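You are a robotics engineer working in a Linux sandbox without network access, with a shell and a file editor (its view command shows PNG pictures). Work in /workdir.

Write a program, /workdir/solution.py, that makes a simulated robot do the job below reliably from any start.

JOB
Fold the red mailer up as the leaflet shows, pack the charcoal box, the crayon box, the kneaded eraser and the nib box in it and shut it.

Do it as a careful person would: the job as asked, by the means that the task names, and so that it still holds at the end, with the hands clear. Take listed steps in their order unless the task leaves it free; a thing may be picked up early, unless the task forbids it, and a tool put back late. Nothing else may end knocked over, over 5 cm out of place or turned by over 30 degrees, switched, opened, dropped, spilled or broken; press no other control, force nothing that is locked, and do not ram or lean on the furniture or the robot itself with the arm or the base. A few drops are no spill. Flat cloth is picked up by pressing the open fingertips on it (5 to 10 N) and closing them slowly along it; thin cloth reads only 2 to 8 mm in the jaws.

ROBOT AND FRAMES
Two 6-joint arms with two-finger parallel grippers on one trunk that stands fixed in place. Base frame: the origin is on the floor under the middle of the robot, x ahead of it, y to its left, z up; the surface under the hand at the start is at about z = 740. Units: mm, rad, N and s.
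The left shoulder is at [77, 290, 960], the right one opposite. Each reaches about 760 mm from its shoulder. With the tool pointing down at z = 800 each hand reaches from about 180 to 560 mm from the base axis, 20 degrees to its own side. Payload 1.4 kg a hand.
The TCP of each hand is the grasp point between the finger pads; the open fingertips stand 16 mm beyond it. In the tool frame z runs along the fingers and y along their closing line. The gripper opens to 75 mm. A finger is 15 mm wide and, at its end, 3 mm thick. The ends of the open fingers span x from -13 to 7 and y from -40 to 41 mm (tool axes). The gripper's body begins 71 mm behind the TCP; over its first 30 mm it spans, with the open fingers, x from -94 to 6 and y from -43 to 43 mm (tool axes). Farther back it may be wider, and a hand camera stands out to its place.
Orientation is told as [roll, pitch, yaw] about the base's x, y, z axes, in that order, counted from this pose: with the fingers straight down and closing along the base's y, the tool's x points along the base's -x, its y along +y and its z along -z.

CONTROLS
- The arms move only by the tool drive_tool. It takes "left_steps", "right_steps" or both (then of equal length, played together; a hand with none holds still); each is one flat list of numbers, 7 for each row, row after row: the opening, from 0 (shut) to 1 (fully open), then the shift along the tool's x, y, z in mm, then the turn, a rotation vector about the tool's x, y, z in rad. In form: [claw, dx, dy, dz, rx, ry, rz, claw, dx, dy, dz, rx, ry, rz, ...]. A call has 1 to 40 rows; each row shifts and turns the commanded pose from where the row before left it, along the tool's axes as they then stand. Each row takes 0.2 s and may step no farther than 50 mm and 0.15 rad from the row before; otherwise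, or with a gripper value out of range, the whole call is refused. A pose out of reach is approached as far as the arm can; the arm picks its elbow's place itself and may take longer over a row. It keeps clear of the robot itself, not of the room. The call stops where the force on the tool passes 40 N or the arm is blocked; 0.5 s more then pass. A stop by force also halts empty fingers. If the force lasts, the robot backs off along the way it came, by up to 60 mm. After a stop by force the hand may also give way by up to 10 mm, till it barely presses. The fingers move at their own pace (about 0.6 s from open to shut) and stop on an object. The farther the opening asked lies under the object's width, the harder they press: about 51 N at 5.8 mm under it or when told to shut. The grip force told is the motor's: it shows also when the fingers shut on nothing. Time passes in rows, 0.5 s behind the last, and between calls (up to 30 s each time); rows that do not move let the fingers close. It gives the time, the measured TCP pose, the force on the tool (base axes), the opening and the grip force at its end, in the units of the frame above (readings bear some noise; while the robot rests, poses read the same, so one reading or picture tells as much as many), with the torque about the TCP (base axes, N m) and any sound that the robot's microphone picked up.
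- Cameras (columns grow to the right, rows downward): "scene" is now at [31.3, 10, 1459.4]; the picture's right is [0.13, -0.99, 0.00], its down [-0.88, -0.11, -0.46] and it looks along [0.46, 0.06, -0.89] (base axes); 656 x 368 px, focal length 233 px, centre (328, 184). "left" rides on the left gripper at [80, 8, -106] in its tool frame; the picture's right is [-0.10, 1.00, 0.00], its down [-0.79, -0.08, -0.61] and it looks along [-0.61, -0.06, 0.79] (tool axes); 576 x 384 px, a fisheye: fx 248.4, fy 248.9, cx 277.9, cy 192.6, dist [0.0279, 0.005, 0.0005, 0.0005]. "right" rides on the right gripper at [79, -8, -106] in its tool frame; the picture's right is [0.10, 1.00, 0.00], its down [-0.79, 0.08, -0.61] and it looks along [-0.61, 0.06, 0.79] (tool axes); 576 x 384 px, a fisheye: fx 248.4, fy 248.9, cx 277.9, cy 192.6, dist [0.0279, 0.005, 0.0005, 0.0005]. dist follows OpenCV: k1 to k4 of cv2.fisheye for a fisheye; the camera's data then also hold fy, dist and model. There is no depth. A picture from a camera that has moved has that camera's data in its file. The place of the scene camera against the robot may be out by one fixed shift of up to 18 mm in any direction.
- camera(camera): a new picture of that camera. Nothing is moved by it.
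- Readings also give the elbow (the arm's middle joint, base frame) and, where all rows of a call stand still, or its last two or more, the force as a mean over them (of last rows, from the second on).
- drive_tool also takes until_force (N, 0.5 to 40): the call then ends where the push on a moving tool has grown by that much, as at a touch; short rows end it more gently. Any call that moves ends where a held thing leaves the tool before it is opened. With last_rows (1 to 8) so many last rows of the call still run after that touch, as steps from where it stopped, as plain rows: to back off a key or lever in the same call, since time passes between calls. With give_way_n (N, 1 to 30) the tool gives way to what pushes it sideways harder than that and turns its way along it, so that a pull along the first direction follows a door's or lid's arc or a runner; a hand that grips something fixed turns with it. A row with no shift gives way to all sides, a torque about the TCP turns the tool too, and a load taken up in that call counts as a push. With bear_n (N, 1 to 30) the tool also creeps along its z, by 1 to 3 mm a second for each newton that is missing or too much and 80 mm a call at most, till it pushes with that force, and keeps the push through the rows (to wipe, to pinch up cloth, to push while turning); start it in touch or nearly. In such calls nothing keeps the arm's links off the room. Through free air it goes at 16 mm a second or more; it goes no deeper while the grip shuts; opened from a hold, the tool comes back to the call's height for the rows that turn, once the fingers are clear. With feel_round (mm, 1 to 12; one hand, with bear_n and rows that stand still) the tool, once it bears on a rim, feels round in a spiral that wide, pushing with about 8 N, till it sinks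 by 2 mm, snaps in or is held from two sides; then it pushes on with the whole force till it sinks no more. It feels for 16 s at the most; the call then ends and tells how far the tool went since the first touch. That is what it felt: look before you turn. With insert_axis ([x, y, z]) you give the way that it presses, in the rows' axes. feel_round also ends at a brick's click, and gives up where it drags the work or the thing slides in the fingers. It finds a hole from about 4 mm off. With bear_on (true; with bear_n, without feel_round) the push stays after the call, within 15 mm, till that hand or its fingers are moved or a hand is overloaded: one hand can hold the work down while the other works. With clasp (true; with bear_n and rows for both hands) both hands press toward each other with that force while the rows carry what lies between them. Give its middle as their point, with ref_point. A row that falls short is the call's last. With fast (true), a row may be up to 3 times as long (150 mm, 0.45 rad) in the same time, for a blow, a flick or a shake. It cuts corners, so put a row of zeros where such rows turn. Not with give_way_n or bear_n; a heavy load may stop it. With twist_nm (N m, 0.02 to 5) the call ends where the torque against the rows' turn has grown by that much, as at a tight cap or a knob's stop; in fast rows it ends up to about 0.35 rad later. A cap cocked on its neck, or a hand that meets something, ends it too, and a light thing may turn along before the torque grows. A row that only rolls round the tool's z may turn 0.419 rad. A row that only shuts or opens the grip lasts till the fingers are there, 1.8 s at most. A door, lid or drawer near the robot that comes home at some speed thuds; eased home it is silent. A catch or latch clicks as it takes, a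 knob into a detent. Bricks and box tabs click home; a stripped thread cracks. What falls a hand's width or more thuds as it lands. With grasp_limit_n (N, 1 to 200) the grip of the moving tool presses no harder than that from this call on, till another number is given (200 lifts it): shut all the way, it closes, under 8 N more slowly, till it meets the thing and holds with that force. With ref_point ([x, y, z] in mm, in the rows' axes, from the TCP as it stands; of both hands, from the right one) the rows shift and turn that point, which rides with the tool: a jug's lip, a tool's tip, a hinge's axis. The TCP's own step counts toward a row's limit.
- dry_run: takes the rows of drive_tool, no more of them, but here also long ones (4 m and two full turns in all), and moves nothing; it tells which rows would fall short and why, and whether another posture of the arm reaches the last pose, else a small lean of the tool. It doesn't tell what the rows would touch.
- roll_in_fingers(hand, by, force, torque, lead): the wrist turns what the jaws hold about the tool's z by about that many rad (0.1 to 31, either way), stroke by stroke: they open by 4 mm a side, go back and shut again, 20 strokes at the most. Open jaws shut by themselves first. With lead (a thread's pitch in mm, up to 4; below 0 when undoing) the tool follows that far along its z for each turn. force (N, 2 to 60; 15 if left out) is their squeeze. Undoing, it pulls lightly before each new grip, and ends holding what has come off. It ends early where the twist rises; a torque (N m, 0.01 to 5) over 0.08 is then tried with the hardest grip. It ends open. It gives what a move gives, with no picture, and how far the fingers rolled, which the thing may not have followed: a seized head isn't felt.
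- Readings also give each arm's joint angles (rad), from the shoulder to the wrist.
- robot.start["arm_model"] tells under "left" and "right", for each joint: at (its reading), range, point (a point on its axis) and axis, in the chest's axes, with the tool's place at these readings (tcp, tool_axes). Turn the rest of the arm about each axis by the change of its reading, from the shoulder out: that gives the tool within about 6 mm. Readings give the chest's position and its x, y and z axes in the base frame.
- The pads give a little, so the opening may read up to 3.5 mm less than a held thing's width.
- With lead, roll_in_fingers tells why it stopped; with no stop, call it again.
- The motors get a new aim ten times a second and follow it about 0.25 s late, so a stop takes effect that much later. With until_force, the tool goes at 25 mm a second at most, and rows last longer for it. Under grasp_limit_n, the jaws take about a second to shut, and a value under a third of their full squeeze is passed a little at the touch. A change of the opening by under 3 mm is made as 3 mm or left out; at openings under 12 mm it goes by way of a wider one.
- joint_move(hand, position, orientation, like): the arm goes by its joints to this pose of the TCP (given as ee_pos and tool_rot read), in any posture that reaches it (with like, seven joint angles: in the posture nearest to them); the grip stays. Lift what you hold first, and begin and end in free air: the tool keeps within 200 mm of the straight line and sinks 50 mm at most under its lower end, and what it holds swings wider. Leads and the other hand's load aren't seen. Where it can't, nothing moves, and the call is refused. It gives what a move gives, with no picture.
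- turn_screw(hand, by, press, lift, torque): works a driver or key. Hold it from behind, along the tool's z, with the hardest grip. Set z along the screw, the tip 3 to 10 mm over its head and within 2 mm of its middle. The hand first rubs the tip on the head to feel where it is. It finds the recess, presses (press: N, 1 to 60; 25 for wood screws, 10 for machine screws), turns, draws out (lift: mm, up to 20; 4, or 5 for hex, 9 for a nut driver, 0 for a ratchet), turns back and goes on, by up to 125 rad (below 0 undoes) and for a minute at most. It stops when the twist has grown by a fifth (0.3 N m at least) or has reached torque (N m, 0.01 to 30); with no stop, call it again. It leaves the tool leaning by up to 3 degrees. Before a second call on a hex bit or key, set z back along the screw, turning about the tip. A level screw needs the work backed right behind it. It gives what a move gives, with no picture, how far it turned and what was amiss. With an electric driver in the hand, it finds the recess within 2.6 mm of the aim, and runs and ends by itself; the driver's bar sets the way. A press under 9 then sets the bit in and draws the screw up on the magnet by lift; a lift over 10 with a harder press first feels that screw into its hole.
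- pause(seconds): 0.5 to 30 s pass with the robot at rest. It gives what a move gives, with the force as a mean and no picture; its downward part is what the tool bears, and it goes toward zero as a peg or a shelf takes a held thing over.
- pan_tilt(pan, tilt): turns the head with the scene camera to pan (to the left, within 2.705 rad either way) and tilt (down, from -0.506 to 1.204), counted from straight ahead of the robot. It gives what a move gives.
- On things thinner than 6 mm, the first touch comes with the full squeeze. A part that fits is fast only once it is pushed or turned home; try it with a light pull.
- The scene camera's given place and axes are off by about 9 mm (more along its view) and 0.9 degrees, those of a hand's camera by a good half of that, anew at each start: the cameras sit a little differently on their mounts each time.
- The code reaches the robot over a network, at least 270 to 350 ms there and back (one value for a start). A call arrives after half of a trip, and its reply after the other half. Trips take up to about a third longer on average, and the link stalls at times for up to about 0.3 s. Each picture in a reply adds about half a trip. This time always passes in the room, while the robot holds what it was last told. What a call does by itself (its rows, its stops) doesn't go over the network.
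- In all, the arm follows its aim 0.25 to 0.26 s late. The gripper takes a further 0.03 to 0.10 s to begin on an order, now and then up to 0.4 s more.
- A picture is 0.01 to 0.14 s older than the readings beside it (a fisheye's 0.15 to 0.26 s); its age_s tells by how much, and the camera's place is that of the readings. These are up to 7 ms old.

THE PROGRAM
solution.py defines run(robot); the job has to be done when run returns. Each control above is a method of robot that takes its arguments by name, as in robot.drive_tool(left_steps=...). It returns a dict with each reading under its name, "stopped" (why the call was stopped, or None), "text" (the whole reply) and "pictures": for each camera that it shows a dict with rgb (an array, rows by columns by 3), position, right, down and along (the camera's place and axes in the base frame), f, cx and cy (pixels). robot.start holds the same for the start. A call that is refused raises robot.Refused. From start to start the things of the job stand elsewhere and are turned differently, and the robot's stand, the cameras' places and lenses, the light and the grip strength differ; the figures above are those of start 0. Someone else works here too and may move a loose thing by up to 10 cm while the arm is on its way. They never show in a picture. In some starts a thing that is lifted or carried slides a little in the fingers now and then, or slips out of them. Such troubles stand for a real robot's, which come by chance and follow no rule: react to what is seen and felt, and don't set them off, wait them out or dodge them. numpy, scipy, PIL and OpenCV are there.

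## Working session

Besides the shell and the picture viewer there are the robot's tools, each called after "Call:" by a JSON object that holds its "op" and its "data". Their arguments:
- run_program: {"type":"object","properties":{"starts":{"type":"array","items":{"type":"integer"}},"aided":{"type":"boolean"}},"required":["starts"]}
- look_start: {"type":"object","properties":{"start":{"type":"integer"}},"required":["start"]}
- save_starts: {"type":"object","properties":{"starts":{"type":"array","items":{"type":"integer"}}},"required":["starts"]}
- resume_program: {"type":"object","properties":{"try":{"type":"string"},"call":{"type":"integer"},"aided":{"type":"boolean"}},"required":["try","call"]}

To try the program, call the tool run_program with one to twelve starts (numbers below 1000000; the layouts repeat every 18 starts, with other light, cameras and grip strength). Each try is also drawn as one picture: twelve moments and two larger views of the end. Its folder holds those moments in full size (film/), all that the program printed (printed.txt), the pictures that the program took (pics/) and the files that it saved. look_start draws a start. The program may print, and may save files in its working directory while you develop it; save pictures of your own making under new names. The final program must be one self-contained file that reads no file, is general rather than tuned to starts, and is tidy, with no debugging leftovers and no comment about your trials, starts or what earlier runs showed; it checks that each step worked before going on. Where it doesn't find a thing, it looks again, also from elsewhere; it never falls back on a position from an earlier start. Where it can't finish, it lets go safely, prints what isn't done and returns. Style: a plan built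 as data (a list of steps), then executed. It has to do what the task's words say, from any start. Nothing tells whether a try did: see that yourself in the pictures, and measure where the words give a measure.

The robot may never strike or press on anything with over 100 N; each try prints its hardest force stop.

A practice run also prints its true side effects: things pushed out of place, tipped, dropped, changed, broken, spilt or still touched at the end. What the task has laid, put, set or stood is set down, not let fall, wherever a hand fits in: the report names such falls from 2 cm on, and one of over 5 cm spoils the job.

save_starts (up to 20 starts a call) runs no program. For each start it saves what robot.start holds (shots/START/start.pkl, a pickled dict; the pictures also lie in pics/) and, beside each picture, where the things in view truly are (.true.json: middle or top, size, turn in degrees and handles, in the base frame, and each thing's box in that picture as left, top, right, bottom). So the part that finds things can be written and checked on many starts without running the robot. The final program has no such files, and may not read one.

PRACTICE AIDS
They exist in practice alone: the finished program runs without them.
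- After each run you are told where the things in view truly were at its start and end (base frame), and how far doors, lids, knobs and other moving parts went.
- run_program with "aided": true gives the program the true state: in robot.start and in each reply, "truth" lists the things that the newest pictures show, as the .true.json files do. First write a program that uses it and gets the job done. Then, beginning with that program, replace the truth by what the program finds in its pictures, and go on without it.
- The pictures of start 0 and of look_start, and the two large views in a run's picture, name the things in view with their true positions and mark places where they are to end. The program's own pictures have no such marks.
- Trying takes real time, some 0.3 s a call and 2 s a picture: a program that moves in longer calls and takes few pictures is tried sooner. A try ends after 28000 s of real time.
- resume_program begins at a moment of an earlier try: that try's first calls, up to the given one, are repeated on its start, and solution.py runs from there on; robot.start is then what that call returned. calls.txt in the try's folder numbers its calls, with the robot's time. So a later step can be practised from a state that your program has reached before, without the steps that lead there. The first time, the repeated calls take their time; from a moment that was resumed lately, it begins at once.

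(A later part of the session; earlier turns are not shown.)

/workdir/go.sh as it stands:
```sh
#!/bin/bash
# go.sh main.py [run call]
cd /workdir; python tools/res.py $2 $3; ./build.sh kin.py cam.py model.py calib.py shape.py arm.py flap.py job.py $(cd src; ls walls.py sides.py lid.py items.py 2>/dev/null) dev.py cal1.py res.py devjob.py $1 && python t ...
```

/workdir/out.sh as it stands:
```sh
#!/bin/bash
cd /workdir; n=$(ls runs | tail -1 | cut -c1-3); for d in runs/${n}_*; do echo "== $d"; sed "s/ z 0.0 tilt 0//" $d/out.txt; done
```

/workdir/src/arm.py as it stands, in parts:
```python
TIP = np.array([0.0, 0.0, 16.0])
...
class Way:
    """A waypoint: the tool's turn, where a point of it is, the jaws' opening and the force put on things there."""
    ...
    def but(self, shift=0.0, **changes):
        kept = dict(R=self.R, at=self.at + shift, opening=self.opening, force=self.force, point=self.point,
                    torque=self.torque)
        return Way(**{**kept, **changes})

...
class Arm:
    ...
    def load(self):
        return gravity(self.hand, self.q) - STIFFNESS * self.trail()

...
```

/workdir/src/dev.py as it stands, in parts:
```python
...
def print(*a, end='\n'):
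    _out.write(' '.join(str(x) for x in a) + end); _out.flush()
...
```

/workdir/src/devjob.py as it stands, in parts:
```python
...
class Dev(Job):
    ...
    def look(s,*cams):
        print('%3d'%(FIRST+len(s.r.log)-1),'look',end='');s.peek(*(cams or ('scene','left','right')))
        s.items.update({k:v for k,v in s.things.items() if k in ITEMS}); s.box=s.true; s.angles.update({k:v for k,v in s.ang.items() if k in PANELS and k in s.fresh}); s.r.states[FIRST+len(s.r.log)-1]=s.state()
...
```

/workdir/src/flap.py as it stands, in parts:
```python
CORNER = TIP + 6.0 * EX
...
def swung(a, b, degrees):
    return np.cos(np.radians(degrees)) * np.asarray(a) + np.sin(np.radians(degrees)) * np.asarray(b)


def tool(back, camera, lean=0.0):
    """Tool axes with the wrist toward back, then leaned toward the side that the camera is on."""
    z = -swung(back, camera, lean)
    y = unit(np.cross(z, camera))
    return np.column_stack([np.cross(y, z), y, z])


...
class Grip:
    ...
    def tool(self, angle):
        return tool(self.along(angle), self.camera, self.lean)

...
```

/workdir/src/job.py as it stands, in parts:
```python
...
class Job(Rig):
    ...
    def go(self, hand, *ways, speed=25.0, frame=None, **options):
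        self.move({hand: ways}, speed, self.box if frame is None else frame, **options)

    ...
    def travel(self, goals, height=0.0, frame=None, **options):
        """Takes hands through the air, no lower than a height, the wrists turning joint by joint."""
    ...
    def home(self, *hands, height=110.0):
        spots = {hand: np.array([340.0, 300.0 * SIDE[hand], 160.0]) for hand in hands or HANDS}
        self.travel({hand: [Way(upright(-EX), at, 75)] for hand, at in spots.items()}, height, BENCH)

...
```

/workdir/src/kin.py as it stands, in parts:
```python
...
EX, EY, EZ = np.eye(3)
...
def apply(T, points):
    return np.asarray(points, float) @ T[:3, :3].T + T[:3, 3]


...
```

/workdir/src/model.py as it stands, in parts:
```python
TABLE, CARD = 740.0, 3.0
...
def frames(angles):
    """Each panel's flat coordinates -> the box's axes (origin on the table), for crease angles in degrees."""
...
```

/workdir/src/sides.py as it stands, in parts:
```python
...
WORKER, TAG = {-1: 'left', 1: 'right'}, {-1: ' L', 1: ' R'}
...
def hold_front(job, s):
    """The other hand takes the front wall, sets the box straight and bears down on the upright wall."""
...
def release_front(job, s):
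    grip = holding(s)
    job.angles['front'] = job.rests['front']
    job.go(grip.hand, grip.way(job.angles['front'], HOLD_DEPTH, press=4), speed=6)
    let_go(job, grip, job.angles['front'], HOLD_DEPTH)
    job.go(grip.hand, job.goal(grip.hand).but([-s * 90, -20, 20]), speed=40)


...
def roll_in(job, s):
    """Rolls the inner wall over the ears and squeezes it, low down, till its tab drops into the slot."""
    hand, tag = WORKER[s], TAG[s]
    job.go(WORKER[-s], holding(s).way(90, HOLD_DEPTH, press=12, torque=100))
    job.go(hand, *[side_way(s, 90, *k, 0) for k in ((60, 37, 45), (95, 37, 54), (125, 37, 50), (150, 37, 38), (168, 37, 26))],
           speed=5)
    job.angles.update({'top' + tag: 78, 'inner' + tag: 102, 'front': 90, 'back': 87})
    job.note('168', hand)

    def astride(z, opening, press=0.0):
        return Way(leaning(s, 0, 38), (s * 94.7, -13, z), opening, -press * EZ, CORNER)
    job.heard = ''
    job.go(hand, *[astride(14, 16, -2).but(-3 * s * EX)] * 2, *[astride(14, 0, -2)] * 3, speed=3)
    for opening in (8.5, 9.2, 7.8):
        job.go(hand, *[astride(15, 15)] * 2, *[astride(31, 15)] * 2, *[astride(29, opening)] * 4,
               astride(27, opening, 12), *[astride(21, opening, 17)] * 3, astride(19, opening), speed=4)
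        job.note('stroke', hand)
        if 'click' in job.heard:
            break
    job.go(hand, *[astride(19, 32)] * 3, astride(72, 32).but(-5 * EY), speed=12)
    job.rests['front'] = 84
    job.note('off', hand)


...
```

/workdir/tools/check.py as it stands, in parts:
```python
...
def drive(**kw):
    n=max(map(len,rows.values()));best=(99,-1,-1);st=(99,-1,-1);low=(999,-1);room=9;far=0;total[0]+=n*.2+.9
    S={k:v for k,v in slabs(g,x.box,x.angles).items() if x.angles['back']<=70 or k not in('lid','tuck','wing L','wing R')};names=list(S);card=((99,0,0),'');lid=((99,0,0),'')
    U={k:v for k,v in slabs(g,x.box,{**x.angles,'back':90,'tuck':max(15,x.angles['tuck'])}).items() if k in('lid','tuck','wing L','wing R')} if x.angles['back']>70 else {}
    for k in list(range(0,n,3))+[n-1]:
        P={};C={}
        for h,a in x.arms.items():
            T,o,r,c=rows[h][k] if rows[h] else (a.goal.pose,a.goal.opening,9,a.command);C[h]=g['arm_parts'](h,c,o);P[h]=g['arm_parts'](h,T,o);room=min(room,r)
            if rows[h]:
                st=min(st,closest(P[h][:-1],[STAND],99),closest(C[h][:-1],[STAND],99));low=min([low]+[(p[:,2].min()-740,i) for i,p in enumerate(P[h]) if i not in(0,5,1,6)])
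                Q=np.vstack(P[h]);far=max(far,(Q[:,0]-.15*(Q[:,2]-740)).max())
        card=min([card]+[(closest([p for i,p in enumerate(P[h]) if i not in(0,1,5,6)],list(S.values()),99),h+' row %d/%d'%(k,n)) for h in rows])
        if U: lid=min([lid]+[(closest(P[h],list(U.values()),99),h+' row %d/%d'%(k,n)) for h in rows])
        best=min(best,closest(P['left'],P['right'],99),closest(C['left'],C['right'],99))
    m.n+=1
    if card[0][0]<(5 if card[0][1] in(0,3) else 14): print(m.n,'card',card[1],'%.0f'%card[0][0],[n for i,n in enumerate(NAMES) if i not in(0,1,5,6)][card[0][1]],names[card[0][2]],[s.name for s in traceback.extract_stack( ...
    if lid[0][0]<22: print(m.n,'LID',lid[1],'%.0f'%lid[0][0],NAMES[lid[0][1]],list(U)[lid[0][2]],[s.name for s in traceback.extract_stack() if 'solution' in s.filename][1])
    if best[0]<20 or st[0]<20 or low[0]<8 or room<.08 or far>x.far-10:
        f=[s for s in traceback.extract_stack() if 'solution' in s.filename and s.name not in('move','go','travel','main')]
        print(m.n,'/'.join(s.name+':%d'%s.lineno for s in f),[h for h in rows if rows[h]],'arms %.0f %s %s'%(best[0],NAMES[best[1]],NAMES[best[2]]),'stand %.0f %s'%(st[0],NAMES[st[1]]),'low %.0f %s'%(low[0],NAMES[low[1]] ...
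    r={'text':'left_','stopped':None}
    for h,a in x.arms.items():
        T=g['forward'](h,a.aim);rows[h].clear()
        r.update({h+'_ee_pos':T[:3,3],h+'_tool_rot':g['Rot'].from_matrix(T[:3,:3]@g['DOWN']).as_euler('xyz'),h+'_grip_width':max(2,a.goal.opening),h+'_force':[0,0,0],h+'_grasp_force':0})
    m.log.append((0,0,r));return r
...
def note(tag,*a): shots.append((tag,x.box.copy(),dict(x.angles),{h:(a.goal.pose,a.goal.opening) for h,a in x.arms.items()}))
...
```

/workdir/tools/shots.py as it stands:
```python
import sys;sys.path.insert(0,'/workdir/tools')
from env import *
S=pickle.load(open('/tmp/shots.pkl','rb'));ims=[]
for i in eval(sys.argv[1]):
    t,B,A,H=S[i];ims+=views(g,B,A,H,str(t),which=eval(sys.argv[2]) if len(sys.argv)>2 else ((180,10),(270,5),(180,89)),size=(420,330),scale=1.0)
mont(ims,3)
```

Call:
{"op": "resume_program", "data": {"try": "050_start1", "call": 151, "aided": true}}

```text
start 1: the program ran to its end; ended at 499 s after 59 calls; force stops 0; side effects: none; picture: runs/058_start1/film.png
truly, at the start (base frame, mm): red mailer middle [377.0, 3.0, 741.0], turned -87.0 degrees; charcoal box middle [542.0, 316.0, 748.0], turned -117.0 degrees; red mailer inside top [381.0, 3.0, 743.0], turned -87.0 degrees; crayon box middle [357.0, -305.0, 748.0], turned -44.0 degrees; kneaded eraser middle [378.0, 283.0, 748.0], turned 107.0 degrees; nib box middle [585.0, -254.0, 748.0], turned 97.0 degrees; red mailer right front ear middle [306.0, -118.0, 741.0], turned to -0.0 degrees (shut 90.0, open 0.0); red mailer left front ear middle [295.0, 117.0, 741.0], turned to -0.0 degrees (shut 90.0, open 0.0); red mailer left wall top middle [370.0, 158.0, 741.0], turned to -0.0 degrees (shut 90.0, open 0.0); red mailer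 left inner wall middle [368.0, 187.0, 741.0], turned to 0.0 degrees (shut 90.0, open 0.0); red mailer left outer wall middle [371.0, 128.0, 741.0], turned to -0.0 degrees (shut 90.0, open 0.0); red mailer right outer wall middle [383.0, -122.0, 741.0], turned to -0.0 degrees (shut 90.0, open 0.0); red mailer right wall top middle [384.0, -152.0, 741.0], turned to -0.0 degrees (shut 90.0, open 0.0); red mailer right inner wall middle [386.0, -180.0, 741.0], turned to 0.0 degrees (shut 90.0, open 0.0); red mailer front wall middle [299.0, -1.0, 741.0], turned to 0.0 degrees (shut 90.0, open 0.0); red mailer left back ear middle [448.0, 124.0, 741.0], turned to 0.0 degrees (shut 90.0, open 0.0)
truly, at the end (base frame, mm): red mailer middle [441.0, -5.0, 741.0], turned -90.0 degrees; charcoal box middle [542.0, 316.0, 748.0], turned -117.0 degrees; red mailer inside top [445.0, -5.0, 743.0], turned -90.0 degrees; crayon box middle [347.0, -384.0, 748.0], turned 0.0 degrees; kneaded eraser middle [375.0, 294.0, 748.0], turned 179.0 degrees; nib box middle [546.0, -372.0, 748.0], turned 30.0 degrees; red mailer left lid wing middle [493.0, 101.0, 845.0], turned to 1.2 degrees (shut 90.0, open 0.0); red mailer left wall top middle [441.0, 90.0, 795.0], turned to 82.9 degrees (shut 90.0, open 0.0); red mailer right wall top middle [441.0, -101.0, 795.0], turned to 80.0 degrees (shut 90.0, open 0.0); red mailer right lid wing middle [494.0, -111.0, 845.0], turned to 0.0 degrees (shut 90.0, open 0.0); red mailer left outer wall middle [441.0, 93.0, 768.0], turned to 89.5 degrees (shut 90.0, open 0.0); red mailer right outer wall middle [441.0, -104.0, 768.0], turned to 89.5 degrees (shut 90.0, open 0.0); red mailer left inner wall middle [441.0, 86.0, 770.0], turned to 96.2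 degrees (shut 90.0, open 0.0); red mailer right inner wall middle [441.0, -97.0, 770.0], turned to 99.1 degrees (shut 90.0, open 0.0); red mailer tuck flap middle [490.0, -5.0, 917.0], turned to 13.8 degrees (shut 90.0, open 0.0); red mailer front wall middle [389.0, -5.0, 768.0], turned to 89.7 degrees (shut 90.0, open 0.0)
truly, parts that move: red mailer right front ear turns from 90 (shut) to 0 (open) degrees: -0 at the start, -0 to 90 on the way, 89.4 at the end; red mailer left front ear turns from 90 (shut) to 0 (open) degrees: -0 at the start, -0 to 90.1 on the way, 89.4 at the end; red mailer left wall top turns from 90 (shut) to 0 (open) degrees: -0 at the start, -0 to 95.2 on the way, 82.9 at the end; red mailer left inner wall turns from 90 (shut) to 0 (open) degrees: 0 at the start, 0 to 110.9 on the way, 96.2 at the end; red mailer left outer wall turns from 90 (shut) to 0 (open) degrees: -0 at the start, -0 to 90.5 on the way, 89.5 at the end; red mailer right outer wall turns from 90 (shut) to 0 (open) degrees: -0 at the start, -0 to 90.5 on the way, 89.5 at the end; red mailer right wall top turns from 90 (shut) to 0 (open) degrees: -0 at the start, -0.1 to 95.4 on the way, 80 at the end; red mailer right inner wall turns from 90 (shut) to 0 (open) degrees: 0 at the start, 0 to 111.2 on the way, 99.1 at the end
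```

```bash
cd /workdir && ./out.sh
```

```text
== runs/058_start1
151 look  | box [-0.  1. -0.] {'back ear L': 90.1, 'front ear L': 90.1, 'top L': 9.8, 'inner L': 8.3, 'outer L': 90.5}
156 168 l [-75.  -16.7  16.3] goal [-82.1 -10.   19.4] F [-3.2  1.1 -4.1] w 26.3  | box [ 0.  0. -0.] {'top L': 95.2, 'inner L': 65.5, 'front': 89.4}
TEXT ['heard: click']
159 stroke l [-95.5 -19.   12.8] goal [-94.7 -13.   19. ] F [-0.7 -0.4  2.3] w 9.2  | box [ 0.  0. -0.] {'top L': 83.6, 'inner L': 96.8}
161 off l [-94.3 -19.2  69.9] goal [-94.7 -18.   72. ] F [-0.3 -0.9  1.2] w 32.2  | box [ 0.  0. -0.] {}
163 look  | box [ 0.  0. -0.] {'lid': 0.4, 'back': 88.4}
170 look  | box [-1. -4. -0.] {}
172 look  | box [ 0.  0. -0.] {}
179 look  | box [ 1. -3. -0.] z 1.0 tilt 0 {}
185 up r [ 87.2 -19.4  94.3] goal [ 86.7 -20.   95.3] F [-1.1 -0.9  0.7] w 10.0  | box [-1.  2.  1.] z 1.0 tilt 0 {'back ear R': 90.0, 'front ear R': 90.0, 'inner R': 7.7, 'top R': 9.5, 'outer R': 90.5}
186 look  | box [-1.  2.  1.] z 1.0 tilt 0 {}
191 168 r [ 74.3 -16.9  17.8] goal [ 82.1 -10.   19.4] F [ 3.4  1.5 -4.7] w 26.3  | box [ 0.  0. -0.] {'inner R': 65.2, 'top R': 95.4}
TEXT ['heard: click']
194 stroke r [ 93.4 -14.8  26.1] goal [ 94.7 -13.   19. ] F [-0.1  3.2 -5.4] w 9.2  | box [-1.  1. -0.] {'inner R': 99.8, 'top R': 80.6}
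196 off r [ 94.2 -17.4  71. ] goal [ 94.7 -18.   72. ] F [ 0.  -0.3  0.7] w 32.2  | box [-1.  1. -0.] z 1.0 tilt 0 {}
198 look  | box [-1.  1. -0.] z 1.0 tilt 0 {}
205 look  | box [ 0. -4. -0.] {}
207 look  | box [ 0.  0. -0.] {}
```

```bash
cd /workdir && python tools/mont.py 58 2 1.0 -6: ; ls pics | head -50; tail -3 runs/058_start1/calls.txt
```

```text
6
m0.png
m1.png
t.png
208 497.4 s camera
209 497.9 s camera
210 498.4 s camera
```

View /workdir/pics/t.png

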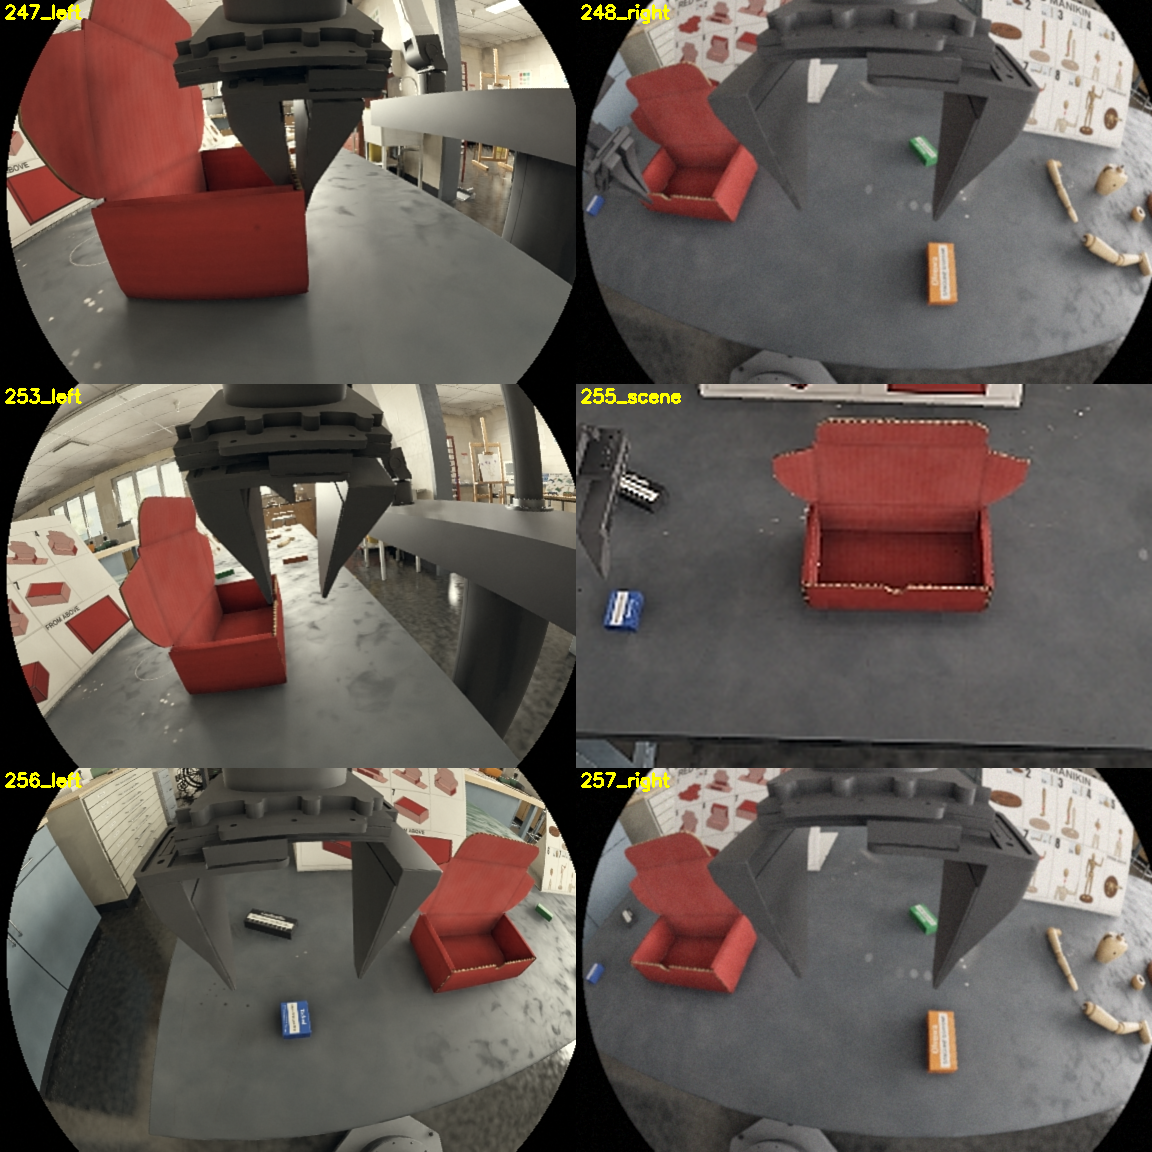

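```bash
cd /workdir && cat > src/lid.py <<'E'
LID_STOP = -10.0


def pointing(s, azimuth, elevation):
    """Tool axes with the camera below and the wrist toward side s, swung round to the front and raised."""
    return tool(EZ, swung(s * EX, -EY, azimuth), 90 - elevation)


def fold_wing(job, s):
    hand, name = WORKER[s], 'wing' + TAG[s]

    def way(angle, share=1.0, radius=31.0):
        lid = np.interp(angle, (0, 30, 60, 120), (job.angles['lid'], 10, 10, LID_STOP)) if share else job.angles['lid']
        T = frames({**job.angles, 'lid': lid, name: angle})[name]
        R = pointing(s, np.interp(angle, (0, 90, 165), (-3, 25, 62)), np.interp(angle, (0, 165), (40, 27)))
        return Way(R, apply(T, (s * (86.9 + radius), 148, -4)), 0, share * 100 / radius * T[:3, 2], TIP + 3 * EX)
    start = way(job.angles[name] - 35, 0)
    job.travel({hand: [start.but([s * 55, -40, 0]), start.but(55 * s * EX), start]}, 95)
    job.go(hand, *[way(angle, min(1, 0.3 + k / 4)) for k, angle in enumerate(np.linspace(job.angles[name] + 10, 165, 9))],
           *[way(165)] * 20, speed=8)
    job.angles.update({name: 165, 'lid': LID_STOP})
    job.note('wing', hand, hand, 'scene')
    job.angles.update({name: 92, 'lid': -4})
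    job.go(hand, way(130, 0.5), way(100, 0.1), way(65, 0), way(65, 0).but([s * 40, -20, 0]), speed=10)


def fold_tuck(job, s):
    """Bears down on the tuck flap's edge so that the flap buckles forward, and follows it round."""
    hand, R = WORKER[s], pointing(s, 58, 20)

    def way(angle, share=1.0):
        lid = np.interp(angle, (job.angles['tuck'], job.angles['tuck'] + 35), (job.angles['lid'], LID_STOP))
        T, t = frames({**job.angles, 'lid': lid, 'tuck': angle})['tuck'], np.interp(angle, (70, 95), (0, 1))
        return Way(R, apply(T, (s * (45 - 8 * t), 249.4 - 13 * t, -CARD / 2)), 0,
                   share * 5.5 * (T[:3, 2] if angle > 100 else -EZ), CORNER - 16 * (1 - t) * EZ)
    start = way(job.angles['tuck'], 0)
    job.travel({hand: [start.but([s * 50, -60, 20]), start.but(15 * EZ)]}, 120)
    job.go(hand, start, *[way(angle) for angle in np.linspace(job.angles['tuck'] + 10, 60, 3)], speed=5)
    job.note('tuck', hand, hand, 'scene')
    job.go(hand, *[way(angle) for angle in np.linspace(75, 160, 6)], *[way(160)] * 25, speed=6)
    job.note('tuck', hand, hand, 'scene')
    job.go(hand, way(130, 0.5), way(100, 0.1), way(95, 0).but(25 * EZ), way(95, 0).but([s * 50, -60, 30]), speed=10)
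    job.angles.update({'tuck': 92, 'lid': -4})
E
cat > src/m5.py <<'E'
def main(job):
    fold_wing(job,1);job.home('right');job.look()
    release_front(job,1);job.home('left');job.look()
    hold_front(job,-1);job.look('right','scene')
    fold_wing(job,-1);job.look()
    fold_tuck(job,-1);job.home('left');job.look()
    release_front(job,-1);job.home('right');job.look()
E
sed -i "s/if x.angles\['back'\]>70 else {}/if x.angles['back']>70 else {}/" tools/check.py
./go.sh m5.py 58 196; FAR=600 python tools/check.py | grep -v 'LID\|card'; python tools/shots.py 0,3
```

```text
1 LID right row 6/24 0 f+3 tuck fold_wing
2 LID right row 21/40 0 f-0 lid fold_wing
3 LID right row 0/4 0 f-0 lid fold_wing
4 LID right row 0/15 0 f-0 lid fold_wing
12 LID right row 6/9 22 body wing R hold_front
13 LID right row 1/2 21 body wing R hold_front
14 LID right row 0/4 22 body wing R hold_front
15 LID left row 25/26 14 f-2 wing L fold_wing
16 LID left row 24/40 0 f-0 lid fold_wing
17 LID left row 0/5 0 f-0 lid fold_wing
18 LID left row 6/15 0 f-0 wing L fold_wing
19 LID left row 12/13 15 f-1 tuck fold_tuck
20 LID left row 10/11 0 f-0 tuck fold_tuck
21 LID left row 12/38 0 f-0 lid fold_tuck
22 LID left row 0/16 0 f-0 lid fold_tuck
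23 LID right row 0/18 22 body wing R home
24 LID right row 0/3 22 body wing R release_front
25 LID right row 0/5 22 body wing R release_front
ok 28 calls 101 s
1 fold_wing:777 ['right'] arms 68 f-3 body stand 99 upper low 99 cam room 0.16 far -6
ok 28 calls 102 s
```

View /workdir/pics/t.png

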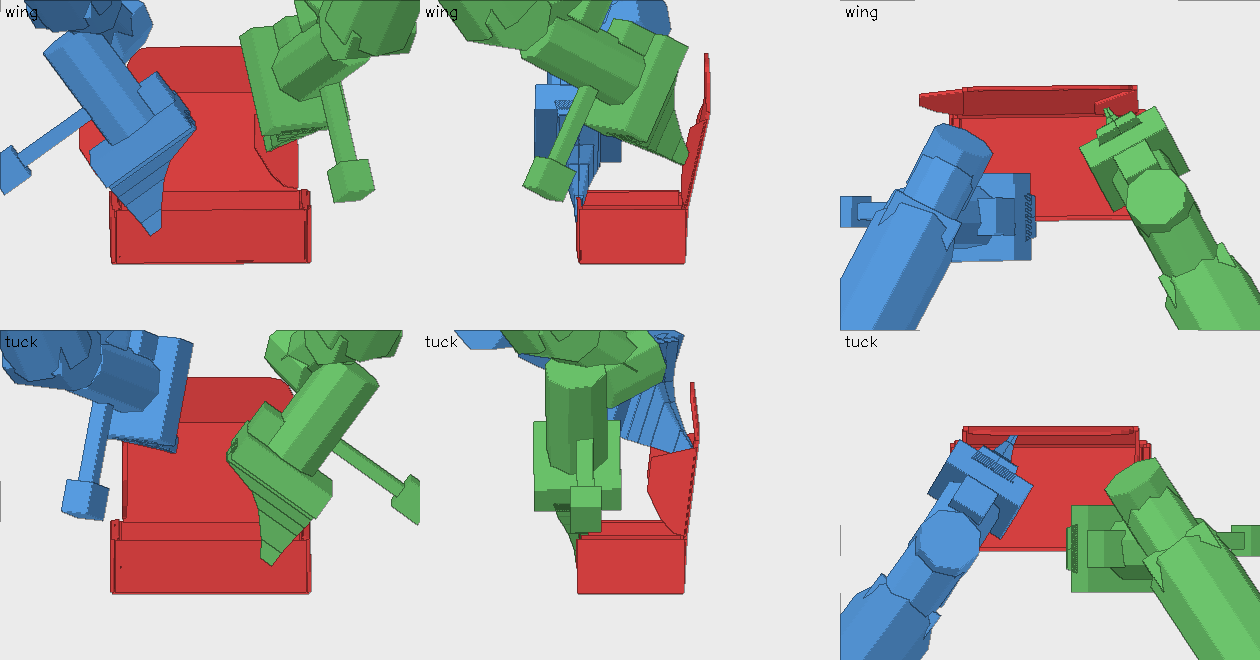

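```bash
cd /workdir && sed -i 's/astride(72, 32).but(-5 \* EY), speed=12)/astride(72, 32).but(-5 * EY), astride(80, 32).but([s * 60, -20, 0]),\n           speed=14)/' src/sides.py && sed -i "s/^    fold_wing(job,1)/    job.go('right',job.goal('right').but([60,-15,8]));fold_wing(job,1)/" src/m5.py && ./go.sh m5.py 58 196 | head -3
```

```text
1 LID left row 0/3 18 m5 tuck go
2 LID right row 23/24 16 f+2 wing R fold_wing
3 LID right row 21/40 0 f-0 lid fold_wing
```

Call:
{"op": "resume_program", "data": {"try": "058_start1", "call": 196, "aided": true}}

```text
start 1: the program ran to its end; ended at 596 s after 54 calls; force stops 0; side effects: none; picture: runs/059_start1/film.png
truly, at the start (base frame, mm): red mailer middle [377.0, 3.0, 741.0], turned -87.0 degrees; charcoal box middle [542.0, 316.0, 748.0], turned -117.0 degrees; red mailer inside top [381.0, 3.0, 743.0], turned -87.0 degrees; crayon box middle [357.0, -305.0, 748.0], turned -44.0 degrees; kneaded eraser middle [378.0, 283.0, 748.0], turned 107.0 degrees; nib box middle [585.0, -254.0, 748.0], turned 97.0 degrees; red mailer right front ear middle [306.0, -118.0, 741.0], turned to -0.0 degrees (shut 90.0, open 0.0); red mailer left front ear middle [295.0, 117.0, 741.0], turned to -0.0 degrees (shut 90.0, open 0.0); red mailer left wall top middle [370.0, 158.0, 741.0], turned to -0.0 degrees (shut 90.0, open 0.0); red mailer left inner wall middle [368.0, 187.0, 741.0], turned to 0.0 degrees (shut 90.0, open 0.0); red mailer left outer wall middle [371.0, 128.0, 741.0], turned to -0.0 degrees (shut 90.0, open 0.0); red mailer right outer wall middle [383.0, -122.0, 741.0], turned to -0.0 degrees (shut 90.0, open 0.0); red mailer right wall top middle [384.0, -152.0, 741.0],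 turned to -0.0 degrees (shut 90.0, open 0.0); red mailer right inner wall middle [386.0, -180.0, 741.0], turned to 0.0 degrees (shut 90.0, open 0.0); red mailer front wall middle [299.0, -1.0, 741.0], turned to 0.0 degrees (shut 90.0, open 0.0); red mailer left back ear middle [448.0, 124.0, 741.0], turned to 0.0 degrees (shut 90.0, open 0.0)
truly, at the end (base frame, mm): red mailer middle [445.0, -10.0, 741.0], turned -92.0 degrees; charcoal box middle [542.0, 316.0, 748.0], turned -117.0 degrees; red mailer inside top [449.0, -10.0, 743.0], turned -92.0 degrees; crayon box middle [347.0, -384.0, 748.0], turned 0.0 degrees; kneaded eraser middle [375.0, 294.0, 748.0], turned 179.0 degrees; nib box middle [546.0, -372.0, 748.0], turned 30.0 degrees; red mailer right lid wing middle [477.0, -110.0, 845.0], turned to 49.3 degrees (shut 90.0, open 0.0); red mailer right wall top middle [442.0, -105.0, 795.0], turned to 80.0 degrees (shut 90.0, open 0.0); red mailer left lid wing middle [483.0, 89.0, 845.0], turned to 49.5 degrees (shut 90.0, open 0.0); red mailer left wall top middle [448.0, 85.0, 795.0], turned to 82.9 degrees (shut 90.0, open 0.0); red mailer right outer wall middle [442.0, -108.0, 768.0], turned to 89.6 degrees (shut 90.0, open 0.0); red mailer right inner wall middle [442.0, -101.0, 770.0], turned to 99.1 degrees (shut 90.0, open 0.0); red mailer left outer wall middle [448.0, 89.0, 768.0], turned to 89.5 degrees (shut 90.0, open 0.0); red mailer left inner wall middle [448.0, 82.0, 770.0], turned to 96.2 degrees (shut 90.0, open 0.0); red mailer tuck flap middle [476.0, -11.0, 910.0], turned to 44.5 degrees (shut 90.0, open 0.0); red mailer front wall middle [394.0, -8.0, 768.0], turned to 90.4 degrees (shut 90.0, open 0.0)
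truly, parts that move: red mailer right front ear turns from 90 (shut) to 0 (open) degrees: -0 at the start, -0 to 90 on the way, 89.5 at the end; red mailer left front ear turns from 90 (shut) to 0 (open) degrees: -0 at the start, -0 to 90.1 on the way, 89.4 at the end; red mailer left wall top turns from 90 (shut) to 0 (open) degrees: -0 at the start, -0 to 95.2 on the way, 82.9 at the end; red mailer left inner wall turns from 90 (shut) to 0 (open) degrees: 0 at the start, 0 to 110.9 on the way, 96.2 at the end; red mailer left outer wall turns from 90 (shut) to 0 (open) degrees: -0 at the start, -0 to 90.5 on the way, 89.5 at the end; red mailer right outer wall turns from 90 (shut) to 0 (open) degrees: -0 at the start, -0 to 90.5 on the way, 89.6 at the end; red mailer right wall top turns from 90 (shut) to 0 (open) degrees: -0 at the start, -0.1 to 95.4 on the way, 80 at the end; red mailer right inner wall turns from 90 (shut) to 0 (open) degrees: 0 at the start, 0 to 111.2 on the way, 99.1 at the end
```

```bash
cd /workdir && ./out.sh
```

```text
== runs/059_start1
200 wing r [ 83.5  72.1 108.9] goal [58.  52.6 99.4] F [-3.5 -0.4 -0.5] w 0.0  | box [-5.  5.  3.] z 1.0 tilt 0 {'wing R': 86.8}
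204 look  | box [-4.  3.  2.] z 1.0 tilt 0 {'lid': 1.5, 'back': 90.7}
212 look  | box [-0. -1. -0.] {'wing R': 49.3}
219 look  | box [ 1. -2.  1.] z 1.0 tilt 0 {}
224 wing l [-86.   65.5 106.3] goal [-58.   46.4  99.3] F [ 4.4  1.  -1.4] w 0.0  | box [ 4.  4. -3.] z 1.0 tilt 0 {'wing L': 87.0}
227 look  | box [ 3.  3. -2.] z 1.0 tilt 0 {'wing L': 49.5}
232 tuck l [-43.6  35.1 190.8] goal [-45.   32.  182.4] F [-0.1 -0.2 -6.8] w 0.0  | box [ 0.  0. -0.] {'tuck': 34.7}
235 tuck l [-37.1  66.7 152.9] goal [-37.   49.3 124.7] F [ 0.5  3.3 -4.9] w 0.0  | box [ 0.  0. -0.] {'tuck': 78.5, 'lid': -0.8}
239 look  | box [ 0.  0. -0.] z 1.0 tilt 0 {'tuck': 44.5, 'lid': 1.4, 'back': 90.7}
247 look  | box [ 0. -1. -0.] {}
```

```bash
cd /workdir && python - <<'E'
import pickle
L,_=pickle.load(open('/workdir/runs/059_start1/log.pkl','rb'))
for i,(n,k,r) in enumerate(L):
    if n=='camera' and i in (5,6,29,30,37,38,40,41): print(i+196,k,[(t['name'][11:],t['now']) for t in r['truth'] if 'now' in t and ('lid' in t['name'] or 'back wall' in t['name'] or 'tuck' in t['name'])],[t['centre'] for t in r['truth'] if 'wing' in t['name']])
E
ls runs/059_start1/pics/*.png | cut -d/ -f4 | cat -n | tr '\n' ' ' | tr -s ' \t' ' '; python - <<'E'
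import cv2,glob,numpy as np
f=sorted(glob.glob('/workdir/runs/059_start1/pics/*.png'))
ims=[cv2.imread(f[i]) for i in (0,10,15,17)]
cv2.imwrite('/workdir/pics/t.png',np.vstack([np.hstack([i[::-1,::-1] for i in ims[:2]]),np.hstack([i[::-1,::-1] for i in ims[2:]])]))
E
```

```text
201 {'camera': 'right'} [('right lid wing', 86.8), ('lid', -1.7)] [[488.0, -87.0, 846.0]]
202 {'camera': 'scene'} [('right lid wing', 86.8), ('lid', -1.7)] [[488.0, -87.0, 846.0]]
225 {'camera': 'left'} [('left lid wing', 87.0), ('lid', 0.1)] [[484.0, 75.0, 845.0]]
226 {'camera': 'scene'} [('left lid wing', 87.0), ('lid', 0.1), ('right lid wing', 49.3)] [[484.0, 75.0, 845.0], [478.0, -112.0, 845.0]]
233 {'camera': 'left'} [('tuck flap', 34.7), ('lid', 1.4), ('left lid wing', 49.5), ('right lid wing', 49.3), ('back wall', 90.1)] [[485.0, 88.0, 845.0], [478.0, -110.0, 845.0]]
234 {'camera': 'scene'} [('tuck flap', 34.7), ('lid', 1.4), ('left lid wing', 49.5), ('right lid wing', 49.3), ('back wall', 90.1)] [[485.0, 88.0, 845.0], [478.0, -110.0, 845.0]]
236 {'camera': 'left'} [('tuck flap', 78.5), ('lid', -0.8), ('left lid wing', 49.5), ('right lid wing', 49.3), ('back wall', 89.0)] [[489.0, 88.0, 846.0], [481.0, -111.0, 846.0]]
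237 {'camera': 'scene'} [('tuck flap', 78.5), ('lid', -0.8), ('left lid wing', 49.5), ('right lid wing', 49.3), ('back wall', 89.0)] [[489.0, 88.0, 846.0], [481.0, -111.0, 846.0]]
 1 252_right.png 2 253_scene.png 3 256_scene.png 4 257_left.png 5 258_right.png 6 264_scene.png 7 265_left.png 8 266_right.png 9 271_right.png 10 272_scene.png 11 276_left.png 12 277_scene.png 13 279_scene.png 14 280_left.png 15 281_right.png 16 284_left.png 17 285_scene.png 18 287_left.png 19 288_scene.png 20 291_scene.png 21 292_left.png 22 293_right.png 23 299_scene.png 24 300_left.png 25 301_right.png 
```

View /workdir/pics/t.png

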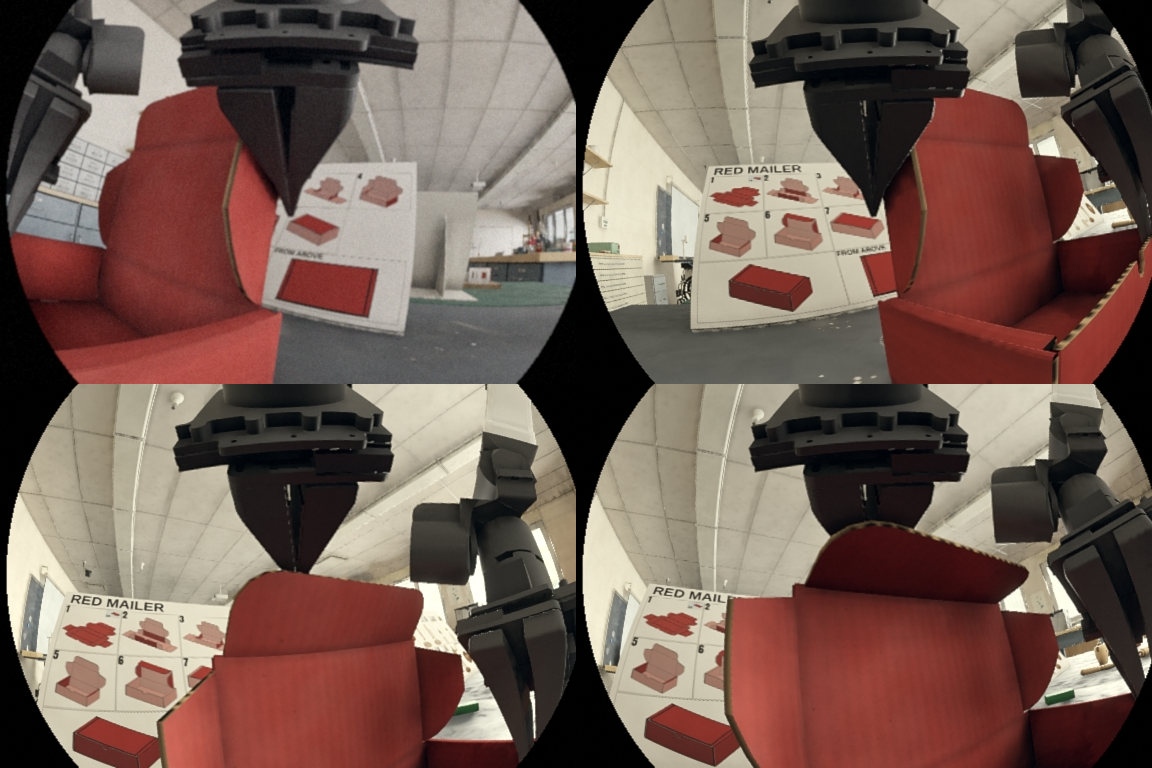

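```bash
cd /workdir && cat > src/m6.py <<'E'
def main(job):
    s=1;hand,name='right','wing R'
    def way(angle, share=1.0, radius=33.0):
        lid = np.interp(angle, (0, 30, 60, 110), (0, 12, 14, 0)) if share else 0
        T = frames({**job.angles,'back':90, 'lid': lid, name: angle})[name]
        R = pointing(s, np.interp(angle, (0, 90, 165), (-3, 20, 62)), np.interp(angle, (0, 165), (40, 27)))
        return Way(R, apply(T, (s * (86.9 + radius), 146, -4)), 0, share * 75 / radius * T[:3, 2], TIP + 3 * EX)
    for a in (0,15,30,45,60,75,90,105,120,135,150,165):
        job.go(hand,way(a,min(1,.2+a/70)),speed=8);job.note('w%d'%a,hand)
E
./go.sh m6.py 59 198 | tail -1
```

```text
ok 12 calls 16 s
```

Call:
{"op": "resume_program", "data": {"try": "059_start1", "call": 198, "aided": true}}

```text
start 1: the program ran to its end; ended at 509 s after 24 calls; force stops 0; side effects: kit box front is still touched; kit box right dust is still touched; picture: runs/060_start1/film.png
truly, at the start (base frame, mm): red mailer middle [377.0, 3.0, 741.0], turned -87.0 degrees; charcoal box middle [542.0, 316.0, 748.0], turned -117.0 degrees; red mailer inside top [381.0, 3.0, 743.0], turned -87.0 degrees; crayon box middle [357.0, -305.0, 748.0], turned -44.0 degrees; kneaded eraser middle [378.0, 283.0, 748.0], turned 107.0 degrees; nib box middle [585.0, -254.0, 748.0], turned 97.0 degrees; red mailer right front ear middle [306.0, -118.0, 741.0], turned to -0.0 degrees (shut 90.0, open 0.0); red mailer left front ear middle [295.0, 117.0, 741.0], turned to -0.0 degrees (shut 90.0, open 0.0); red mailer left wall top middle [370.0, 158.0, 741.0], turned to -0.0 degrees (shut 90.0, open 0.0); red mailer left inner wall middle [368.0, 187.0, 741.0], turned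 to 0.0 degrees (shut 90.0, open 0.0); red mailer left outer wall middle [371.0, 128.0, 741.0], turned to -0.0 degrees (shut 90.0, open 0.0); red mailer right outer wall middle [383.0, -122.0, 741.0], turned to -0.0 degrees (shut 90.0, open 0.0); red mailer right wall top middle [384.0, -152.0, 741.0], turned to -0.0 degrees (shut 90.0, open 0.0); red mailer right inner wall middle [386.0, -180.0, 741.0], turned to 0.0 degrees (shut 90.0, open 0.0); red mailer front wall middle [299.0, -1.0, 741.0], turned to 0.0 degrees (shut 90.0, open 0.0); red mailer left back ear middle [448.0, 124.0, 741.0], turned to 0.0 degrees (shut 90.0, open 0.0)
truly, at the end (base frame, mm): red mailer middle [445.0, -5.0, 741.0], turned -90.0 degrees; charcoal box middle [542.0, 316.0, 748.0], turned -117.0 degrees; red mailer inside top [449.0, -5.0, 743.0], turned -90.0 degrees; crayon box middle [347.0, -384.0, 748.0], turned 0.0 degrees; kneaded eraser middle [375.0, 294.0, 748.0], turned 179.0 degrees; nib box middle [546.0, -372.0, 748.0], turned 30.0 degrees; red mailer right lid wing middle [496.0, -74.0, 846.0], turned to 160.9 degrees (shut 90.0, open 0.0); red mailer left inner wall middle [444.0, 86.0, 770.0], turned to 96.2 degrees (shut 90.0, open 0.0); red mailer left wall top middle [444.0, 90.0, 795.0], turned to 82.9 degrees (shut 90.0, open 0.0); red mailer left outer wall middle [444.0, 93.0, 768.0], turned to 89.5 degrees (shut 90.0, open 0.0); red mailer front wall middle [393.0, -5.0, 768.0], turned to 89.9 degrees (shut 90.0, open 0.0); red mailer right wall top middle [445.0, -100.0, 795.0], turned to 80.0 degrees (shut 90.0, open 0.0); red mailer lid middle [502.0, -5.0, 844.0], turned to -4.0 degrees (shut 90.0, open 0.0); red mailer right back ear middle [475.0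, -100.0, 767.0], turned to 89.4 degrees (shut 90.0, open 0.0); red mailer right inner wall middle [445.0, -97.0, 770.0], turned to 99.1 degrees (shut 90.0, open 0.0); red mailer left back ear middle [474.0, 90.0, 767.0], turned to 89.4 degrees (shut 90.0, open 0.0)
truly, parts that move: red mailer right front ear turns from 90 (shut) to 0 (open) degrees: -0 at the start, -0 to 89.4 on the way, 89.4 at the end; red mailer left front ear turns from 90 (shut) to 0 (open) degrees: -0 at the start, -0 to 89.4 on the way, 89.4 at the end; red mailer left wall top turns from 90 (shut) to 0 (open) degrees: -0 at the start, -0 to 82.9 on the way, 82.9 at the end; red mailer left inner wall turns from 90 (shut) to 0 (open) degrees: 0 at the start, 0 to 96.2 on the way, 96.2 at the end; red mailer left outer wall turns from 90 (shut) to 0 (open) degrees: -0 at the start, -0 to 89.5 on the way, 89.5 at the end; red mailer right outer wall turns from 90 (shut) to 0 (open) degrees: -0 at the start, -0 to 89.6 on the way, 89.5 at the end; red mailer right wall top turns from 90 (shut) to 0 (open) degrees: -0 at the start, -0 to 80 on the way, 80 at the end; red mailer right inner wall turns from 90 (shut) to 0 (open) degrees: 0 at the start, 0 to 99.1 on the way, 99.1 at the end
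```

```bash
cd /workdir && ./out.sh
```

```text
== runs/060_start1
199 w0 r [120.2  57.5  95.3] goal [119.9  55.6  95.9] F [-0.2 -0.4 -0.3] w 0.0  | box [-1.  1. -0.] z 1.0 tilt 0 {'back': 90.2, 'wing R': 4.5}
201 w15 r [120.8  45.6  95.7] goal [119.8  42.6  95.2] F [-0.7 -0.7 -0.7] w 0.0  | box [-1.  1. -0.] z 1.0 tilt 1 {'wing R': 9.7}
203 w30 r [120.   38.4  95.9] goal [117.5  30.2  92.3] F [-2.1 -1.6 -2.1] w 0.0  | box [-1.  1. -0.] z 2.0 tilt 1 {'wing R': 14.6}
205 w45 r [118.1  34.4  94.8] goal [113.1  22.3  90.2] F [-3.5 -1.8 -2.8] w 0.0  | box [-1.  1. -0.] z 2.0 tilt 2 {'wing R': 19.9}
207 w60 r [111.9  26.3  92.5] goal [106.9  15.8  88.2] F [-4.2 -1.1 -2.4] w 0.0  | box [-1.  1. -0.] z 2.0 tilt 2 {'wing R': 40.4}
209 w75 r [103.5  20.9  92. ] goal [99.3 14.1 90. ] F [-3.8 -0.6 -1.4] w 0.0  | box [-1.  1. -0.] z 2.0 tilt 2 {'lid': 5.7, 'wing R': 66.1}
211 w90 r [93.1 18.7 92.6] goal [90.9 14.7 92.5] F [-3.3  0.1 -0.9] w 0.0  | box [-1.  1. -0.] z 1.0 tilt 1 {'lid': 1.7, 'wing R': 89.1}
213 w105 r [80.5 18.4 96.9] goal [82.2 17.7 95.1] F [-3.6  2.3 -2.8] w 0.0  | box [-1.  1. -0.] {'wing R': 110.3}
215 w120 r [71.7 22.5 98.9] goal [73.9 21.  95.9] F [-2.1  1.6 -0.9] w 0.0  | box [-1.  1. -0.] {'lid': -1.8, 'wing R': 124.2}
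217 w135 r [ 64.   29.5 102.7] goal [66.4 25.4 95.9] F [-2.1  2.5 -1.4] w 0.0  | box [-1.  1. -0.] {'wing R': 138.5}
219 w150 r [58.9 34.8 98.9] goal [60.3 31.6 95.9] F [-1.   1.8 -0.8] w 0.0  | box [-1.  1. -0.] {'wing R': 149.7}
221 w165 r [57.5 42.4 98.2] goal [56.1 39.2 95.9] F [-0.8  2.4 -0.5] w 0.0  | box [-1.  1. -0.] {'wing R': 160.9}
```

```bash
cd /workdir && cat > src/m6.py <<'E'
def main(job):
    s=-1;hand='left';R=pointing(s,58,20)
    def way(angle, share=1.0):
        T, t = frames({'back':90, 'lid': 0, 'tuck': angle})['tuck'], np.interp(angle, (70, 95), (0, 1))
        F=np.interp(angle,(25,60,90),(9,6,5))*swung(-EZ,EY,np.interp(angle,(14,90,160),(0,8,45)))
        return Way(R, apply(T, (s * (45 - 6 * t), 249.4 - 10 * t, -CARD / 2)), 0, share*F, CORNER - 12 * (1 - t) * EZ)
    job.go(hand,way(14,0).but(10*EZ),way(14,0),speed=6);job.note('t0',hand)
    for a in (22,33,45,60,75,90,105,120,135,150,165):
        job.go(hand,way(a),speed=8);job.note('t%d'%a,hand)
    job.robot.pause(seconds=5)
    job.go(hand, way(130, 0.5), way(100, 0.1), way(95, 0).but(25 * EZ));job.look()
E
./go.sh m6.py 59 231 | tail -1
```

```text
ok 13 calls 18 s
```

Call:
{"op": "resume_program", "data": {"try": "059_start1", "call": 231, "aided": true}}

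```text
start 1: the program ran to its end; ended at 591 s after 29 calls; force stops 0; side effects: kit box front is still touched; kit box flap is still touched; picture: runs/061_start1/film.png
truly, at the start (base frame, mm): red mailer middle [377.0, 3.0, 741.0], turned -87.0 degrees; charcoal box middle [542.0, 316.0, 748.0], turned -117.0 degrees; red mailer inside top [381.0, 3.0, 743.0], turned -87.0 degrees; crayon box middle [357.0, -305.0, 748.0], turned -44.0 degrees; kneaded eraser middle [378.0, 283.0, 748.0], turned 107.0 degrees; nib box middle [585.0, -254.0, 748.0], turned 97.0 degrees; red mailer right front ear middle [306.0, -118.0, 741.0], turned to -0.0 degrees (shut 90.0, open 0.0); red mailer left front ear middle [295.0, 117.0, 741.0], turned to -0.0 degrees (shut 90.0, open 0.0); red mailer left wall top middle [370.0, 158.0, 741.0], turned to -0.0 degrees (shut 90.0, open 0.0); red mailer left inner wall middle [368.0, 187.0, 741.0], turned to 0.0 degrees (shut 90.0, open 0.0); red mailer left outer wall middle [371.0, 128.0, 741.0], turned to -0.0 degrees (shut 90.0, open 0.0); red mailer right outer wall middle [383.0, -122.0, 741.0], turned to -0.0 degrees (shut 90.0, open 0.0); red mailer right wall top middle [384.0, -152.0, 741.0], turned to -0.0 degrees (shut 90.0, open 0.0); red mailer right inner wall middle [386.0, -180.0, 741.0], turned to 0.0 degrees (shut 90.0, open 0.0); red mailer front wall middle [299.0, -1.0, 741.0], turned to 0.0 degrees (shut 90.0, open 0.0); red mailer left back ear middle [448.0, 124.0, 741.0], turned to 0.0 degrees (shut 90.0, open 0.0)
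truly, at the end (base frame, mm): red mailer middle [446.0, -10.0, 742.0], turned -92.0 degrees; charcoal box middle [542.0, 316.0, 748.0], turned -117.0 degrees; red mailer inside top [450.0, -10.0, 743.0], turned -92.0 degrees; crayon box middle [347.0, -384.0, 748.0], turned 0.0 degrees; kneaded eraser middle [375.0, 294.0, 748.0], turned 179.0 degrees; nib box middle [546.0, -372.0, 748.0], turned 30.0 degrees; red mailer tuck flap middle [461.0, -10.0, 907.0], turned to 43.7 degrees (shut 90.0, open 0.0); red mailer right inner wall middle [442.0, -101.0, 770.0], turned to 97.4 degrees (shut 90.0, open 0.0); red mailer right wall top middle [442.0, -105.0, 795.0], turned to 81.8 degrees (shut 90.0, open 0.0); red mailer right outer wall middle [442.0, -108.0, 768.0], turned to 89.5 degrees (shut 90.0, open 0.0); red mailer front wall middle [394.0, -8.0, 768.0], turned to 90.6 degrees (shut 90.0, open 0.0); red mailer lid middle [487.0, -11.0, 844.0], turned to 8.0 degrees (shut 90.0, open 0.0); red mailer left lid wing middle [476.0, 89.0, 842.0], turned to 49.1 degrees (shut 90.0, open 0.0); red mailer right lid wing middle [470.0, -110.0, 842.0], turned to 47.5 degrees (shut 90.0, open 0.0); red mailer back wall middle [496.0, -11.0, 768.0], turned to 91.4 degrees (shut 90.0, open 0.0); red mailer left wall top middle [449.0, 86.0, 795.0], turned to 82.9 degrees (shut 90.0, open 0.0)
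truly, parts that move: red mailer right front ear turns from 90 (shut) to 0 (open) degrees: -0 at the start, -0 to 89.5 on the way, 89.4 at the end; red mailer left front ear turns from 90 (shut) to 0 (open) degrees: -0 at the start, -0 to -0 on the way, -0 at the end; red mailer left wall top turns from 90 (shut) to 0 (open) degrees: -0 at the start, -0 to 82.9 on the way, 82.9 at the end; red mailer left inner wall turns from 90 (shut) to 0 (open) degrees: 0 at the start, 0 to 96.2 on the way, 96.2 at the end; red mailer left outer wall turns from 90 (shut) to 0 (open) degrees: -0 at the start, -0 to 89.5 on the way, 89.5 at the end; red mailer right outer wall turns from 90 (shut) to 0 (open) degrees: -0 at the start, -0 to 89.6 on the way, 89.5 at the end; red mailer right wall top turns from 90 (shut) to 0 (open) degrees: -0 at the start, -0 to 81.8 on the way, 81.8 at the end; red mailer right inner wall turns from 90 (shut) to 0 (open) degrees: 0 at the start, 0 to 99.1 on the way, 97.4 at the end
```

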